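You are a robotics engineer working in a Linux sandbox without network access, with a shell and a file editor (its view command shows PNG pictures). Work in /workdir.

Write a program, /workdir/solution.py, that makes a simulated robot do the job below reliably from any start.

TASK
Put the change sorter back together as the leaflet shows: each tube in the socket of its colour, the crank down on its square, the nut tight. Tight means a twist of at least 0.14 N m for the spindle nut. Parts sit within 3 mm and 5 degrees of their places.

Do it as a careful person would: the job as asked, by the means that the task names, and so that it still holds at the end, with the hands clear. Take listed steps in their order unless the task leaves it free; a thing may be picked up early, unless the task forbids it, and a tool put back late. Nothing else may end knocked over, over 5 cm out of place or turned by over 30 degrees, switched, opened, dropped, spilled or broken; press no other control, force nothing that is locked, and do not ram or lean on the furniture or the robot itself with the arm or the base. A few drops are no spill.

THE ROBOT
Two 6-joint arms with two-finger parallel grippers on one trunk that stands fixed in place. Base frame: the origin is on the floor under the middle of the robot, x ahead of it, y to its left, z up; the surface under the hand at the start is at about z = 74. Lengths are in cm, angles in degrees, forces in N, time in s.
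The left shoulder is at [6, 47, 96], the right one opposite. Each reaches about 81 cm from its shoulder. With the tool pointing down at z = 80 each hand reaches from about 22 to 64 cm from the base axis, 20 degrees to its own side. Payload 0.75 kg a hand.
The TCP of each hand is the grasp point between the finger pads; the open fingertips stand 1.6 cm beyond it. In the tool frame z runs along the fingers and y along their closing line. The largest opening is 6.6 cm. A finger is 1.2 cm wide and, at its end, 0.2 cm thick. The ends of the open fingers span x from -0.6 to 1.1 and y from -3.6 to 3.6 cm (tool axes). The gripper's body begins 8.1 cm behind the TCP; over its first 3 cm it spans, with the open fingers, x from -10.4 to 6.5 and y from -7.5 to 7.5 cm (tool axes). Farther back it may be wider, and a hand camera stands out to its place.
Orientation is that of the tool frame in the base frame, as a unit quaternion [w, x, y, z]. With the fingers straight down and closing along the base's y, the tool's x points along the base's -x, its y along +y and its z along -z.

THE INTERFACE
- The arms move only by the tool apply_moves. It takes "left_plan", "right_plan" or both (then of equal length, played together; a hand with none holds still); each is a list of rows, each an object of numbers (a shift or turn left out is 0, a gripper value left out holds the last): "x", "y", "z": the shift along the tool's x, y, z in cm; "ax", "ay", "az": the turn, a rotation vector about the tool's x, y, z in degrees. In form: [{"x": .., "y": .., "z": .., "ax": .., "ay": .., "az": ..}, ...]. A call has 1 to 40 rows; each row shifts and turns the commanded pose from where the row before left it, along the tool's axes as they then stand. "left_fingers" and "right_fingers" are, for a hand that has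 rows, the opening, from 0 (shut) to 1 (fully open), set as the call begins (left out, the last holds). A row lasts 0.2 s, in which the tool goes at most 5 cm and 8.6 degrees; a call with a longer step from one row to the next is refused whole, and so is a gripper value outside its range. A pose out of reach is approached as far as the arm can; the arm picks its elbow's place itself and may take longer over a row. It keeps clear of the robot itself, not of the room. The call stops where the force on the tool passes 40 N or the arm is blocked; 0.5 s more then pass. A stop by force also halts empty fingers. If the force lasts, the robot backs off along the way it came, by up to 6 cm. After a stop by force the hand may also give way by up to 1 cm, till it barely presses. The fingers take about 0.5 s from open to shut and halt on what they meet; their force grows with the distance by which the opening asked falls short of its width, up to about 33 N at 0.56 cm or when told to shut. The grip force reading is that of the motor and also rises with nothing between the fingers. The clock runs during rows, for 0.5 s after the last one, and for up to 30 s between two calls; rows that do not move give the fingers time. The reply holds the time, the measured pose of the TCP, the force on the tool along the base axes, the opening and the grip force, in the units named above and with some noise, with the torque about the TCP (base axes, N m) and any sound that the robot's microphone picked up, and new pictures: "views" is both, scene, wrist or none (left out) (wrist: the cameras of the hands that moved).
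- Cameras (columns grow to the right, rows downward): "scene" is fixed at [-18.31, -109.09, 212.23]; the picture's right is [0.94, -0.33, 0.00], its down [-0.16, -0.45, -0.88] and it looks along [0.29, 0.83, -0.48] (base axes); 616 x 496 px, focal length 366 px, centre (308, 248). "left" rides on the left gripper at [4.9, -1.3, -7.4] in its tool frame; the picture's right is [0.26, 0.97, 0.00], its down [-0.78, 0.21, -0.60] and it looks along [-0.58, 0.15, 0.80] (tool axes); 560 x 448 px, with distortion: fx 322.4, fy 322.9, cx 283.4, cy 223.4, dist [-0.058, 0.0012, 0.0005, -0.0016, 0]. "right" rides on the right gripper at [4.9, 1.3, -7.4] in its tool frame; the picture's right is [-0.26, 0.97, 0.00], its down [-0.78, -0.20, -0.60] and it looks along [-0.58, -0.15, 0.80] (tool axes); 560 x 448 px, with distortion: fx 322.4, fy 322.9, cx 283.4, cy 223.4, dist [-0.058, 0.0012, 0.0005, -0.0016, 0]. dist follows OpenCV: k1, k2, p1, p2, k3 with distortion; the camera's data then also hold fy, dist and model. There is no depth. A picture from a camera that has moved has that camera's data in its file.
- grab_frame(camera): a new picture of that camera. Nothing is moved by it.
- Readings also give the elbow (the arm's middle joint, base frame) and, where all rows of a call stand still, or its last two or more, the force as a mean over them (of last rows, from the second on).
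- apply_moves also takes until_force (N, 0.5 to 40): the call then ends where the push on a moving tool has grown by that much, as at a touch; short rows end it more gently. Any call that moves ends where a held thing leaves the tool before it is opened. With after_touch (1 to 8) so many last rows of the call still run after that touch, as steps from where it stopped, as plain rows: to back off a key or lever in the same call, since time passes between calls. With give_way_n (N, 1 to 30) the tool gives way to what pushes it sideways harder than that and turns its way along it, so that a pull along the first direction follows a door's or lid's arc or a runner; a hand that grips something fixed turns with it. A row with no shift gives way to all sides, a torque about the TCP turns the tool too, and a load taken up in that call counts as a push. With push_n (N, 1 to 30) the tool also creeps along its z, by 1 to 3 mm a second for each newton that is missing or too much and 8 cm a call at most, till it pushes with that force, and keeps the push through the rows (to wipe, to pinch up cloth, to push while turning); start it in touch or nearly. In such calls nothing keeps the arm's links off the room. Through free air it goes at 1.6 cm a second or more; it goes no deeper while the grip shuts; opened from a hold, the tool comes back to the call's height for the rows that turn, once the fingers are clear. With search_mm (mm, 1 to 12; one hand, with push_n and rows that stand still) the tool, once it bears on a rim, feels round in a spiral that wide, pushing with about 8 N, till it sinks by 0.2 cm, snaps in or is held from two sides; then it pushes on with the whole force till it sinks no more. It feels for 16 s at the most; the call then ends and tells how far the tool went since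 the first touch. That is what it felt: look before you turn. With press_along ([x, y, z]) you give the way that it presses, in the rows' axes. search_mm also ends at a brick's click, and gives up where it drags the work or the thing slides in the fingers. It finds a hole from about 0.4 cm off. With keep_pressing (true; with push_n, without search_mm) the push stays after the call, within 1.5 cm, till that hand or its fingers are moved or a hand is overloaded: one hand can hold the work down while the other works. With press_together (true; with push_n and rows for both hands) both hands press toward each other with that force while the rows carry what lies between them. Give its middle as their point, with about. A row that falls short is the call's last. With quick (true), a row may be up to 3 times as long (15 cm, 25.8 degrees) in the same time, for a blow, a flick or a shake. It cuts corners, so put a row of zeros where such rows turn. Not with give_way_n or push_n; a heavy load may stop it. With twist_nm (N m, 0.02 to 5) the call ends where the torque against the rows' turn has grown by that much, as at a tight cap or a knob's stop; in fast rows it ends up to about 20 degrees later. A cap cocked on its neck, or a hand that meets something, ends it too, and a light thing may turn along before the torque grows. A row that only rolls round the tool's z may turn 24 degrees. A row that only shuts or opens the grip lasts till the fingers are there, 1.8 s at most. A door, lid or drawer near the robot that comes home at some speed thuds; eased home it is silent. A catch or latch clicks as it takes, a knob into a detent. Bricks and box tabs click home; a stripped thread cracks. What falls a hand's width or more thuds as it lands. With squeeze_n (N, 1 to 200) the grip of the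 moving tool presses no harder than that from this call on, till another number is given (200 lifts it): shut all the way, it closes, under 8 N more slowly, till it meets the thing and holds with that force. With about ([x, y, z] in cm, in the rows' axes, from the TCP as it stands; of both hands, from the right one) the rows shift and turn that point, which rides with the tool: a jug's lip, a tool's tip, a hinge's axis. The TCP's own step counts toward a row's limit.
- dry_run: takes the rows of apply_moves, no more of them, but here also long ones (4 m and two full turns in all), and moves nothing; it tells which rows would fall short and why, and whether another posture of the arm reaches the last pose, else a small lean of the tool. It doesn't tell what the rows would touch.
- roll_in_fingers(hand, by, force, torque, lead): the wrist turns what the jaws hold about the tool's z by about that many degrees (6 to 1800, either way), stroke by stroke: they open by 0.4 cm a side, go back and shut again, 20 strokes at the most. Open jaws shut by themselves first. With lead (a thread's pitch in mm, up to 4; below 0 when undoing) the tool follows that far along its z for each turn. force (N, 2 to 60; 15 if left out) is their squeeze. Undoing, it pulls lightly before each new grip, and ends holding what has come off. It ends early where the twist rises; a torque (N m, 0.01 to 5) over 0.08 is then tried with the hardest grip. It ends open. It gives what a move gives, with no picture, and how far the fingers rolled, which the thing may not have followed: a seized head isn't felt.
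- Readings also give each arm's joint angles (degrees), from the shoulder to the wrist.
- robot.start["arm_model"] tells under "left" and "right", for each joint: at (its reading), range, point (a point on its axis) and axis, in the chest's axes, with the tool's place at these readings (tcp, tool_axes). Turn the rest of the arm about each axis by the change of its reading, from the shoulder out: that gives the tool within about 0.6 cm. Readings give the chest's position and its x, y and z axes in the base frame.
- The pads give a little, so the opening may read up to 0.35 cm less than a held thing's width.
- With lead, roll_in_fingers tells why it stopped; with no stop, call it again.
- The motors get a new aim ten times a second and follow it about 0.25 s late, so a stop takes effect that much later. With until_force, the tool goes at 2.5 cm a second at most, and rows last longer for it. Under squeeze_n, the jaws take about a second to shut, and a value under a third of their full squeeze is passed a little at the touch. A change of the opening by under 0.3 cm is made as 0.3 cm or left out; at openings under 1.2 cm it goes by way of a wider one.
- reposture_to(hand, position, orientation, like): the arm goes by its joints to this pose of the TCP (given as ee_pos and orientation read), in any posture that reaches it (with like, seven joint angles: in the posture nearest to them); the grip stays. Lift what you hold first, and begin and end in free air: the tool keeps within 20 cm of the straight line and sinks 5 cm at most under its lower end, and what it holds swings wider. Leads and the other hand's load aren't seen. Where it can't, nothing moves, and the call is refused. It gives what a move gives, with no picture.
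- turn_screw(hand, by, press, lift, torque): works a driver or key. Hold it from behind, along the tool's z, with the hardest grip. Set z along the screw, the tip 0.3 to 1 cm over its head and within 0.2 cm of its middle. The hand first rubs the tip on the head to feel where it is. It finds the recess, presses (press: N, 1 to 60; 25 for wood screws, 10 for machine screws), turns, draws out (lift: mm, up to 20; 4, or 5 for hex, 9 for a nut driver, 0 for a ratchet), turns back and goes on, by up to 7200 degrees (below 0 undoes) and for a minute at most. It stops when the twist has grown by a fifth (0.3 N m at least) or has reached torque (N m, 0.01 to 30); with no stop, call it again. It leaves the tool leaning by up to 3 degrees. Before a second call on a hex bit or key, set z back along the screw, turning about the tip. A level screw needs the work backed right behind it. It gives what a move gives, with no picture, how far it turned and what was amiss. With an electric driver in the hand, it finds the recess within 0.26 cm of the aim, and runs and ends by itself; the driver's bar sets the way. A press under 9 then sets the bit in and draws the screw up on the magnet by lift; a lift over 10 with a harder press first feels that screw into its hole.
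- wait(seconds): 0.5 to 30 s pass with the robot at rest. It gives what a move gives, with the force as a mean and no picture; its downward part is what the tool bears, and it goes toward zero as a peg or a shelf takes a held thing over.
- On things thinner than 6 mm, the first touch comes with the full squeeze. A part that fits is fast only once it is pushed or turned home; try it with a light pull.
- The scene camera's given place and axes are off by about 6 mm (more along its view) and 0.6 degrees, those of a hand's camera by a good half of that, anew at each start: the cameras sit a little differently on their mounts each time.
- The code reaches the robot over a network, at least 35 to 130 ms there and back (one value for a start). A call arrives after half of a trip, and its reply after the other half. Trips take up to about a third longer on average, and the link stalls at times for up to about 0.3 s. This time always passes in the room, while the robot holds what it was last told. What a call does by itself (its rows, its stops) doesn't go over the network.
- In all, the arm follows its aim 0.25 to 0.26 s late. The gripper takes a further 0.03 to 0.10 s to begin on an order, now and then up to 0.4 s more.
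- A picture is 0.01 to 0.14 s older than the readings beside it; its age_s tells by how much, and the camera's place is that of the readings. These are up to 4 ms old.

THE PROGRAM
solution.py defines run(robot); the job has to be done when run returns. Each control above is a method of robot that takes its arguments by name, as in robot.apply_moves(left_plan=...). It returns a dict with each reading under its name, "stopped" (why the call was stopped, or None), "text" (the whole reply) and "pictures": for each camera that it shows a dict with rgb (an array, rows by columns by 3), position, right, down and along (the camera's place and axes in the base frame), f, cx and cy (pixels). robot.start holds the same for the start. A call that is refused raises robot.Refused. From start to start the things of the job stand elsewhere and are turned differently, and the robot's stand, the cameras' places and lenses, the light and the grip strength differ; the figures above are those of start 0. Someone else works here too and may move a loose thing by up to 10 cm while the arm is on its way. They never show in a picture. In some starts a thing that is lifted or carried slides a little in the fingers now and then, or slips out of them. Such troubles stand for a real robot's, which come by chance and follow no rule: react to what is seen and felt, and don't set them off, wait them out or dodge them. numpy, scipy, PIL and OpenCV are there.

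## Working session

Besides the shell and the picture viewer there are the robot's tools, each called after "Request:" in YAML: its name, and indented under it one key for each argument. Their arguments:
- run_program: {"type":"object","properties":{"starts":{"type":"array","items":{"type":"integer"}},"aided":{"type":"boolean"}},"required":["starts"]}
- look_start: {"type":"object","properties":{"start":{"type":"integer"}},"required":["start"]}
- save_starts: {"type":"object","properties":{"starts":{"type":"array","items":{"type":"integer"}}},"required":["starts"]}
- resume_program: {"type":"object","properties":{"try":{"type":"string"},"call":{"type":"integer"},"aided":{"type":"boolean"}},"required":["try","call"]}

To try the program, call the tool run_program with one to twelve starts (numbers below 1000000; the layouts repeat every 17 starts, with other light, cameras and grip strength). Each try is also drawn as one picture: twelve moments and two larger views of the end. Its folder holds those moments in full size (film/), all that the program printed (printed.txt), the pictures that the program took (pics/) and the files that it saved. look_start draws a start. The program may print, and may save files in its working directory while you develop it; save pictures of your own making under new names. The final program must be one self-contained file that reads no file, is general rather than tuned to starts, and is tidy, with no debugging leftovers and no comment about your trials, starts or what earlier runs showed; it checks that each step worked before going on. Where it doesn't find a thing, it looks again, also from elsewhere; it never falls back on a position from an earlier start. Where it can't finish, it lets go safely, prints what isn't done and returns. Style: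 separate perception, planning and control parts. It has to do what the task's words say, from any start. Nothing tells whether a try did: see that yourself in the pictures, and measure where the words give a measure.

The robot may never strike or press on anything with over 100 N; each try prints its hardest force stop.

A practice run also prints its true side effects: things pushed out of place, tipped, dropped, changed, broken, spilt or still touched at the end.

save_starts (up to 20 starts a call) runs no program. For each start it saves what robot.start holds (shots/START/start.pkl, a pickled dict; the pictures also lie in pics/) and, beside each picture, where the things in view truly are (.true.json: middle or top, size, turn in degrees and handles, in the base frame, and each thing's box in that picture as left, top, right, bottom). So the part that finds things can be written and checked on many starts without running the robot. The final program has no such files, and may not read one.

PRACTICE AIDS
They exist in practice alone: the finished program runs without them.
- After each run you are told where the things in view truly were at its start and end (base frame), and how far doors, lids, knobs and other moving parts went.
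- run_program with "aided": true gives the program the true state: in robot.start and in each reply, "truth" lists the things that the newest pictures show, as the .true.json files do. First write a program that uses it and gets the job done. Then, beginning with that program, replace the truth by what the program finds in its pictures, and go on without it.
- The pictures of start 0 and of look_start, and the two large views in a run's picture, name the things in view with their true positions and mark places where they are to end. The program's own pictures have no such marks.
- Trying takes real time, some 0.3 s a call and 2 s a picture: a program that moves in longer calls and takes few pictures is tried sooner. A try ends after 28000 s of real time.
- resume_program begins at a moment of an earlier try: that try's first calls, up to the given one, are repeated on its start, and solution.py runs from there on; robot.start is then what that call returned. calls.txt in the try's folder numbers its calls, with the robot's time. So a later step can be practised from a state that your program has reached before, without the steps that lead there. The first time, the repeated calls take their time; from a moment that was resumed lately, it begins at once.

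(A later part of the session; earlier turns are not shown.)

View /workdir/start0/pics/000_scene.png

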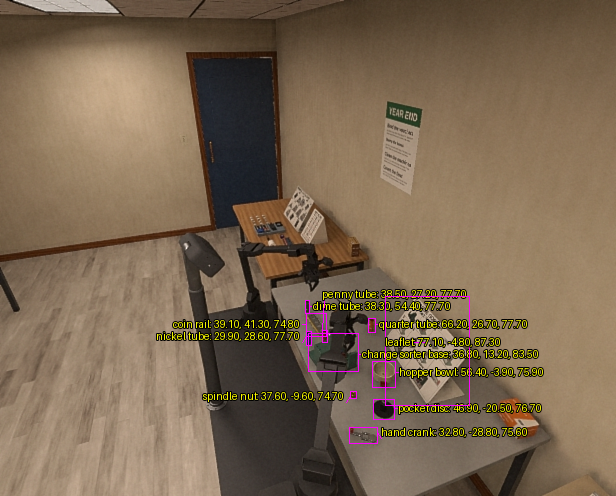

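```bash
cd /workdir && cat dev/lib.py dev/t_plan.py dev/v2.py dev/v3.py dev/v4.py dev/refit.py dev/r_shield.py; ls runs | tail -20; ls runs/018_start27; cat runs/018_start27/log.txt | head -70
```

```text
"""dev: loads the src modules into one namespace"""
import os;os.environ['OMP_NUM_THREADS']=os.environ['OPENBLAS_NUM_THREADS']='1'
import glob,sys,time,pickle
sys.path.insert(0,'/workdir/dev')
for _f in sorted(glob.glob('/workdir/src/*.py')): exec(compile(open(_f).read(),_f,'exec'))
np.set_printoptions(precision=2,suppress=True,linewidth=200)
TRUE={'change sorter base':'base','front shield':'shield','coin rail':'rail','hopper bowl':'bowl','pocket disc':'disc','hand crank':'crank','spindle nut':'nut','shield stand':'stand'}
def true_poses(things):
    out={}
    for t in things:
        n=TRUE.get(t['name'],t['name']);T=shift(*t['centre'][:2],t['foot_top_z'][0])@turn('z',t['yaw'])
        out[n]=T@{'bowl':shift(y=0.45),'crank':shift(x=-0.88)}.get(n,shift())
    if 'shield' in out and 'stand' not in out: out['stand']=out['shield']@shift(z=-.4)
    return out
def layout(s):
    import json
    return true_poses([t for c in ('scene','left','right') for t in json.load(open(f'/workdir/shots/{s%17}/pics/000_{c}.true.json'))['things']])
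def records(run):
    d=run if os.path.isdir(str(run)) else glob.glob('/workdir/runs/%s*'%run)[0]
    out=[]
    with open(d+'/rec.pkl','rb') as f:
        while True:
            try: x=pickle.load(f)
            except (EOFError,pickle.UnpicklingError): break
            if x[0]!='note' and x[2].get('pictures'):
                for v in x[2]['pictures'].values(): v['rgb']=cv2.imdecode(v['rgb'],1)
            out.append(x)
    return out
def montage(ims,cols,path='/workdir/v/a.png',scale=1,labels=None):
    ims=[cv2.resize(i,None,fx=scale,fy=scale,interpolation=cv2.INTER_AREA if scale<1 else cv2.INTER_CUBIC) for i in ims]
    h=max(i.shape[0] for i in ims);w=max(i.shape[1] for i in ims);out=np.zeros((h*-(-len(ims)//cols),w*cols,3),np.uint8)
    for k,i in enumerate(ims):
        y,x=k//cols*h,k%cols*w;out[y:y+i.shape[0],x:x+i.shape[1]]=i[:,:,::-1]
        cv2.putText(out,str(k if labels is None else labels[k]),(x+2,y+14),0,0.5,(0,255,255),1)
    cv2.imwrite(path,out)
def views(run):
    """(hand, reply) of each wrist picture"""
    return [(h,x[2]) for x in records(run) if x[0]!='note' and x[2].get('pictures') for h in x[2]['pictures'] if h!='scene']
def overlay(pic,items,scale=2):
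    im=np.clip(pic.image*135,0,255).astype(np.uint8);im=cv2.resize(im,None,fx=scale,fy=scale,interpolation=cv2.INTER_CUBIC)
    for k,(sh,T) in enumerate(items):
        t=trace(sh,T,pic,[x for j,x in enumerate(items) if j!=k])
        for p,w in zip(t.pixels,t.weights): cv2.circle(im,tuple(np.round(((p+0.5)*scale-0.5)*16).astype(int)),10,(255,255,0) if w>.5 else (255,0,255),-1,cv2.LINE_AA,4)
    return im
def overlay_world(world,pic,scale=2): return overlay(pic,[(PARTS[n].shape,world.pose(n,pic.hand+' camera')) for n in world.parts()],scale)
def plot(series,w=560,h=300,title=''):
    """series: list of (x,y,colour)"""
    X=np.concatenate([s[0] for s in series]);Y=np.concatenate([s[1] for s in series]);im=np.full((h,w,3),255,np.uint8)
    x0,x1,y0,y1=X.min(),X.max()+1e-9,Y.min(),Y.max()+1e-9
    for x,y,c in series:
        P=np.c_[(np.array(x)-x0)/(x1-x0)*(w-20)+10,h-10-(np.array(y)-y0)/(y1-y0)*(h-30)].astype(np.int32)
        cv2.polylines(im,[P],False,c,1)
        for p in P: cv2.circle(im,tuple(map(int,p)),2,c,-1)
    cv2.putText(im,'%s x %.2f..%.2f y %.2f..%.2f'%(title,x0,x1,y0,y1),(30,14),0,.45,(0,0,0),1);return im
def load_job(run,n=None):
    """job as it was after the look at call n (or the last), and that look's pictures"""
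    R=records(run);G={'Workbench':type('W',(),{'look':0}),'np':np}
    looks=[(i,x[2]) for i,x in enumerate(R) if x[0]=='note' and x[1]=='look' and (n is None or x[2]['n']<=n)];i,L=looks[-1]
    src=open('/workdir/dev/rec.py').read();src=src[src.index('def _restore'):src.index('def checkpoint')];exec(src,globals())
    reply=[x for x in R[:i] if x[0]=='apply_moves'][-1][2]
    class Rb: start=reply
    j=_restore(Rb,L['state']);pics=[j.bench.vision.develop(h,reply['pictures'][h]) for h in HANDS if h in reply['pictures']];j.bench.pictures=pics
    return j,pics
from lib import *
LK=[Linkage(h) for h in HANDS];rng=np.random.default_rng(0)
for s in (map(int,sys.argv[1:]) if sys.argv[1:] else range(17)):
    W=layout(s);W.pop('leaflet',None);line='%2d '%s;t0=time.time()
    for n,seat in SEATS.items():
        ob=Obstacles(74,[(PARTS[k].shape,T) for k,T in W.items() if k!=n]+[(Workbench.LEAFLET,shift(z=74))])
        p=plan_transfer(LK,PARTS[n],W[n],W[seat.host],seat,ob,np.arange(-42,43,6) if n=='shield' else (0,));tag=''
        if p.cost>8 and n!='shield':
            r=plan_relay(LK,PARTS[n],W[n],W[seat.host],seat,ob,rng)
            if r.cost+2<p.cost: tag='R%s(%.0f,%.0f)%.1f '%(r.hand[0],*r.seat.pose[:2,3],r.cost);p=plan_transfer(LK,PARTS[n],shift(z=74)@r.seat.pose,W[seat.host],seat,ob)
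        tg=equivalents(W[seat.host]@seat.pose,seat.turns)
        if p.hand is None: line+='| %-13s'%(n[:3]+' NONE');W[n]=tg[0];continue
        tl=180-lean_of(p.grasp.pose);tl*=-np.sign(p.grasp.pose[2,0]) if tl>1 else 1
        if lean_of(p.offset)>1: tag='T%.0f '%lean_of(p.offset)
        line+='| %-13s'%('%s %s%s%3.0f %.1f'%(n[:3],tag,p.hand[0],tl,p.cost));W[n]=tg[seat_costs(Linkage(p.hand),[p.grasp],W[seat.host],seat,ob).argmin()]
    print(line,'%.0fs'%(time.time()-t0),flush=True)
from lib import *
# usage: v2.py run n1 n2 ... : pictures of the looks at these calls, with the world overlaid
run=sys.argv[1];ims=[];lab=[]
for n in sys.argv[2:]:
    raw=n.endswith('r');n=int(n.rstrip('r'))
    j,p=load_job(run,n)
    for pic in p: ims.append(overlay(pic,[],1.4) if raw else overlay_world(j.world,pic,1.4));lab.append('%d %s'%(n,pic.hand))
montage(ims,2,labels=lab)
from lib import *
# usage: v3.py run call hand x0 y0 x1 y1 scale [gamma] ... crops of raw pictures
a=sys.argv[1:];ims=[]
while a:
    run,n,h,x0,y0,x1,y1,s=a[:8];a=a[8:]
    R=[x for x in records(run) if x[0] not in('note',)];off=0
    j,p=load_job(run,int(n));pic=[q for q in p if q.hand[0]==h][0]
    im=(np.clip(pic.image*.6,0,1)**.6*255).astype(np.uint8)[int(y0):int(y1),int(x0):int(x1)];ims.append(cv2.resize(im,None,fx=float(s),fy=float(s),interpolation=cv2.INTER_CUBIC))
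montage(ims,len(ims))
from lib import *
# usage: v4.py run name scale size call... : crops round a point of a part (name:x,y,z), overlaid and raw
run,what,s,size=sys.argv[1:5];s=float(s);size=int(size);ims=[];lab=[]
for n in sys.argv[5:]:
    j,p=load_job(run,int(n));w=j.world
    for pic in p:
      for wh in what.split('/'):
        name,pt=wh.split(':');P=transform(w.pose(name,pic.hand+' camera'),np.array([eval(pt)],float))
        if not pic.lens.sees(P,np.full_like(pic.cover,np.inf))[0]: continue
        u,v=(pic.lens.project(P)[0]*s).astype(int);pic.image=np.clip(pic.image*.6,0,1)**.6*255/135
        for im in (overlay(pic,[],s),overlay_world(w,pic,s)):
            im=cv2.copyMakeBorder(im,size,size,size,size,0);ims.append(im[v+size//2:v+size*3//2,u+size//2:u+size*3//2]);lab.append('%s %s'%(n,pic.hand))
montage(ims,4,labels=lab)
from lib import *
def all_looks(run,every=1,lo=0,hi=1e9):
    R=records(run);src=open('/workdir/dev/rec.py').read();exec(src[src.index('def _restore'):src.index('def checkpoint')],globals());last=None;k=0
    for x in R:
        if x[0]=='apply_moves': last=x[2]
        if x[0]=='note' and x[1]=='look' and lo<=x[2]['n']<=hi:
            k+=1
            if k%every: continue
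            class Rb: start=last
            j=_restore(Rb,x[2]['state'])
            yield x[2]['n'],j,[j.bench.vision.develop(h,last['pictures'][h]) for h in HANDS if h in last['pictures']]
def collect(name,specs,near=32,least=.25):
    out=[]
    for spec in specs:
        for n,j,pics in all_looks(*spec):
            w=j.world
            if name not in w.poses: continue
            for p in pics:
                cam=p.hand+' camera';T=w.pose(name,cam)
                if np.linalg.norm(transform(T,PARTS[name].shape.centre[None]))>near: continue
                oth=j.bench.vision.others(p,name,T);t=trace(PARTS[name].shape,T,p,oth)
                if t.shown>least:
                    p.edge_field=None;out.append([p,T,T,w.doubt(name,cam)+covariance(.1,.7),oth,(spec[0],n,p.hand)])
    return out
def refit(build,P,data,free,reaches=(8,6,4,3,2,2),prior=.3):
    P=dict(P)
    for reach in reaches:
        S=build(**P);D=[build(**{**P,k:P[k]+1e-4}) for k in free];H=np.eye(len(free))/prior**2;g=np.zeros(len(free));q=[]
        for d in data:
            p,T0,T,C,oth,_=d;s=fit_outline(S,T,T0,C,p,oth,(reach,))
            if s is None: continue
            d[2]=T=s.pose;f=trace(S,T,p,oth);off,wo=edge_candidates(p,f,reach);sc=max(.35*reach,.6)
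            c=(wo/(1+(off/sc)**2)).argmax(1);r=np.arange(len(c));m=off[r,c];wt=f.weights*wo[r,c]/(1+(m/sc)**2)**2
            J=np.einsum('ni,nij->nj',f.normals,pixel_slopes(p.lens,T,f.points));K=[]
            for E in D:
                e=trace(E,T,p,oth)
                K.append(((e.pixels-f.pixels)*f.normals).sum(1)/1e-4 if len(e.pixels)==len(f.pixels) else None)
            if any(k is None for k in K): continue
            K=np.array(K).T;K[np.abs(K)>300]=0;Pi=np.linalg.inv(C);A=np.linalg.inv(J.T*wt@J+Pi);B=K.T*wt@J
            H+=K.T*wt@K-B@A@B.T;g+=K.T*wt@m-B@A@(J.T*wt@m-Pi@pose_twist(inverse(T0)@T));q.append(s.edges)
        st=np.linalg.solve(H,g)*1.5
        for k,x in zip(free,st): P[k]+=x
        print(reach,len(q),'edges %.3f'%np.mean(q),' '.join('%s=%.3f'%(k,P[k]) for k in free),flush=True)
    print('sd',dict(zip(free,np.sqrt(np.diag(np.linalg.inv(H))).round(3).tolist())));return P
from refit import *
def build(L,h,t,g,H,Lg): return Shape(.25,Box((-L,L),(-t,t),(H-h,H),BLACK),Box((-Lg,Lg),(-g,g),(0,H-h),GLASS,0))
data=collect('shield',[('020_start20',14),('018_start22',1,120,139),('018_start24',1,115,150),('018_start20',1,130,145)],36);print(len(data))
P=refit(build,dict(L=8.2,h=1.15,t=.2,g=.15,H=7.6,Lg=8.2),data,['L','h','t','g','H','Lg'])
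S=build(**P);montage([overlay(d[0],[(S,d[2])],1.2) for d in data[::max(1,len(data)//6)][:6]],3)
014_start34
015_start19
015_start20
015_start21
015_start22
016_start19
016_start20
017_start20
017_start22
017_start24
017_start27
018_start20
018_start22
018_start24
018_start27
019_start27
020_start20
021_start27
022_start20
023_start20
calls.txt
cp_108.pkl
cp_122.pkl
cp_17.pkl
cp_29.pkl
cp_41.pkl
cp_54.pkl
cp_67.pkl
cp_80.pkl
film
film.png
log.txt
looks.txt
pics
printed.txt
rec.pkl
solution.py
 17   47 CHECKPOINT surveyed
 23   59 grip quarter tube 2.76 2.91 [0.02 -0.01 0.07 | 0.1 0.1 0.1]
 25   62 bring quarter tube 2.75
 29   79 CHECKPOINT hover quarter tube
 30   80 hover quarter tube [-0.19 0.18 2.10 | 0.3 0.2 -0.1] [0.03 0.02 0.02 | 0.2 0.2 2.1]
 32   82 hover quarter tube [-0.03 -0.06 1.50 | -0.4 0.1 0.1] [0.03 0.02 0.02 | 0.2 0.2 2.1]
 36   88 peck quarter tube [0.08 -0.01 0.27 | -0.1 -0.1 0.1]
 38   90 down quarter tube [0.10 0.03 -0.03 | 0.1 -0.3 0.1]
 41   96 seated quarter tube [0.04 0.04 -0.02 | -0.0 0.1 -0.0]
 41   96 CHECKPOINT done quarter tube
 48  108 grip dime tube 2.12 2.27 [0.10 -0.06 0.03 | 0.0 0.2 0.1]
 50  111 bring dime tube 0.48
 54  127 CHECKPOINT hover dime tube
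 55  128 hover dime tube [0.06 -0.04 2.11 | -0.1 -0.0 -0.1] [0.03 0.02 0.03 | 0.2 0.2 2.1]
 58  132 hover dime tube [0.09 0.10 1.48 | 0.3 -0.1 -0.0] [0.03 0.02 0.02 | 0.2 0.2 2.2]
 62  138 peck dime tube [-0.05 -0.02 0.33 | 0.2 0.0 -0.0]
 64  140 down dime tube [0.08 0.03 -0.00 | 0.5 0.0 0.0]
 67  145 seated dime tube [0.01 0.04 0.00 | -0.1 0.1 0.0]
 67  145 CHECKPOINT done dime tube
 74  164 grip nickel tube 2.48 2.60 [-0.08 0.09 0.03 | -0.1 -0.1 0.1]
 76  167 bring nickel tube 1.28
 80  181 CHECKPOINT hover nickel tube
 81  182 hover nickel tube [-0.05 0.02 2.21 | -0.1 0.1 0.1] [0.03 0.02 0.02 | 0.2 0.2 2.1]
 84  185 hover nickel tube [0.01 -0.06 1.51 | -0.2 -0.1 -0.1] [0.02 0.02 0.02 | 0.2 0.2 2.1]
 86  189 peck nickel tube [0.34 -0.01 1.05 | -0.1 -0.6 0.0]
 87  190 hover nickel tube [0.04 -0.01 1.15 | 0.0 1.0 0.0] [0.03 0.02 0.03 | 0.2 0.3 5.5]
 91  196 peck nickel tube [0.28 -0.01 1.16 | -0.1 -0.7 0.0]
 92  196 hover nickel tube [-0.08 -0.02 1.09 | -0.4 2.8 0.1] [0.05 0.02 0.03 | 0.2 0.4 7.4]
 94  200 peck nickel tube [0.26 -0.01 1.14 | -0.1 -0.7 -0.1]
 95  200 hover nickel tube [0.26 -0.01 1.15 | -0.1 -0.8 -0.1] [0.04 0.02 0.02 | 0.2 0.3 7.4]
 98  205 peck nickel tube [0.04 -0.02 1.05 | 0.0 -0.3 -0.0]
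 99  206 hover nickel tube [0.03 -0.04 1.07 | 0.1 -0.0 -0.0] [0.04 0.02 0.02 | 0.2 0.3 7.4]
103  212 peck nickel tube [-0.09 0.04 0.42 | -0.0 0.1 0.3]
105  214 down nickel tube [-0.00 -0.00 0.10 | -0.0 -0.0 0.1]
108  219 seated nickel tube [-0.04 0.00 0.04 | 0.1 0.1 -0.0]
108  219 CHECKPOINT done nickel tube
116  240 grip penny tube 2.28 2.38 [-0.02 0.05 0.02 | 0.1 -0.2 -0.5]
118  242 bring penny tube 3.72
122  257 CHECKPOINT hover penny tube
123  258 hover penny tube [0.05 0.03 2.42 | 0.2 -0.1 -0.3] [0.02 0.02 0.02 | 0.2 0.2 2.1]
125  260 hover penny tube [-0.02 -0.02 1.62 | 0.1 0.0 -0.2] [0.02 0.02 0.02 | 0.2 0.2 2.2]
128  265 peck penny tube [0.11 0.21 1.14 | 0.4 -0.4 0.0]
129  266 hover penny tube [-0.02 0.26 1.08 | 1.0 1.3 0.0] [0.02 0.02 0.02 | 0.2 0.2 5.5]
133  272 peck penny tube [0.29 0.36 1.10 | 0.7 -0.8 0.2]
134  272 hover penny tube [0.28 0.31 1.11 | 0.7 -0.8 0.1] [0.02 0.02 0.02 | 0.2 0.2 5.5]
137  277 peck penny tube [0.15 0.17 1.12 | 0.3 -0.4 -0.1]
138  278 hover penny tube [0.14 0.16 1.12 | 0.3 -0.4 -0.1] [0.02 0.02 0.02 | 0.2 0.2 5.5]
142  284 peck penny tube [0.28 0.03 1.01 | 0.3 -0.7 -0.0]
143  284 hover penny tube [-0.01 0.07 1.04 | 0.5 1.7 -0.0] [0.02 0.02 0.03 | 0.2 0.2 7.4]
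147  290 peck penny tube [0.21 0.09 1.02 | 0.2 -0.5 0.1]
148  291 hover penny tube [0.24 -0.02 0.95 | -0.2 2.0 0.2] [0.03 0.02 0.03 | 0.2 0.3 9.0]
152  297 peck penny tube [0.24 -0.04 0.92 | 0.2 -0.4 -0.3]
153  298 hover penny tube [0.28 -0.06 0.90 | 0.4 -0.2 -0.4] [0.03 0.02 0.03 | 0.2 0.3 9.0]
157  304 peck penny tube [0.25 0.20 1.06 | 0.5 -0.7 0.0]
158  305 hover penny tube [0.24 0.20 1.06 | 0.6 -0.5 -0.0] [0.03 0.02 0.02 | 0.2 0.3 9.0]
162  311 peck penny tube [0.44 0.00 0.97 | -0.1 -0.8 0.0]
163  312 hover penny tube [-0.08 0.11 1.07 | 0.7 2.2 0.0] [0.04 0.02 0.03 | 0.2 0.3 10.3]
167  318 peck penny tube [0.12 0.16 1.16 | 0.6 -0.4 -0.2]
168  319 hover penny tube [0.13 0.12 1.15 | 0.5 -0.3 -0.3] [0.05 0.04 0.04 | 0.4 0.5 10.3]
170  322 peck penny tube [0.30 0.31 1.15 | 0.6 -0.9 0.1]
171  323 hover penny tube [0.30 0.27 1.15 | 0.6 -0.8 0.0] [0.06 0.05 0.05 | 0.6 0.7 10.3]
173  327 peck penny tube [0.18 0.23 1.15 | 0.3 -0.8 0.3]
173  327 TROUBLE the penny tube does not go in
```

```bash
cd /workdir && grep -h "grip\|seated\|down " runs/018_start2[024]/log.txt | grep -v tube; grep -h "stop" runs/0*/calls.txt | head; tail -3 runs/018_start2[024]/log.txt
```

```text
137  287 grip shield 0.31 0.40 [0.03 0.15 -0.02 | -0.4 -0.0 0.2]
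128  277 grip shield 0.30 0.40 [0.00 -0.10 0.07 | 0.2 0.1 0.2]
143  312 down shield [0.54 -0.56 1.19 | 4.1 -2.3 -7.6]
146  317 seated shield [0.00 0.12 0.01 | -2.4 -0.6 2.4]
152  328 grip rail 0.34 0.36 [0.01 -0.07 -0.06 | 0.2 0.1 -0.0]
168  365 down rail [0.06 -0.04 0.09 | 0.8 0.1 0.0]
171  371 seated rail [0.06 -0.04 0.10 | 1.6 0.2 -0.0]
153  298 grip shield 0.31 0.40 [0.01 -0.03 -0.01 | 0.1 0.0 -0.1]
168  333 down shield [-0.03 0.04 -0.20 | 0.5 -0.0 -0.2]
171  338 seated shield [0.00 0.01 -0.29 | 0.6 0.0 -0.2]tail: option used in invalid context -- 3
```

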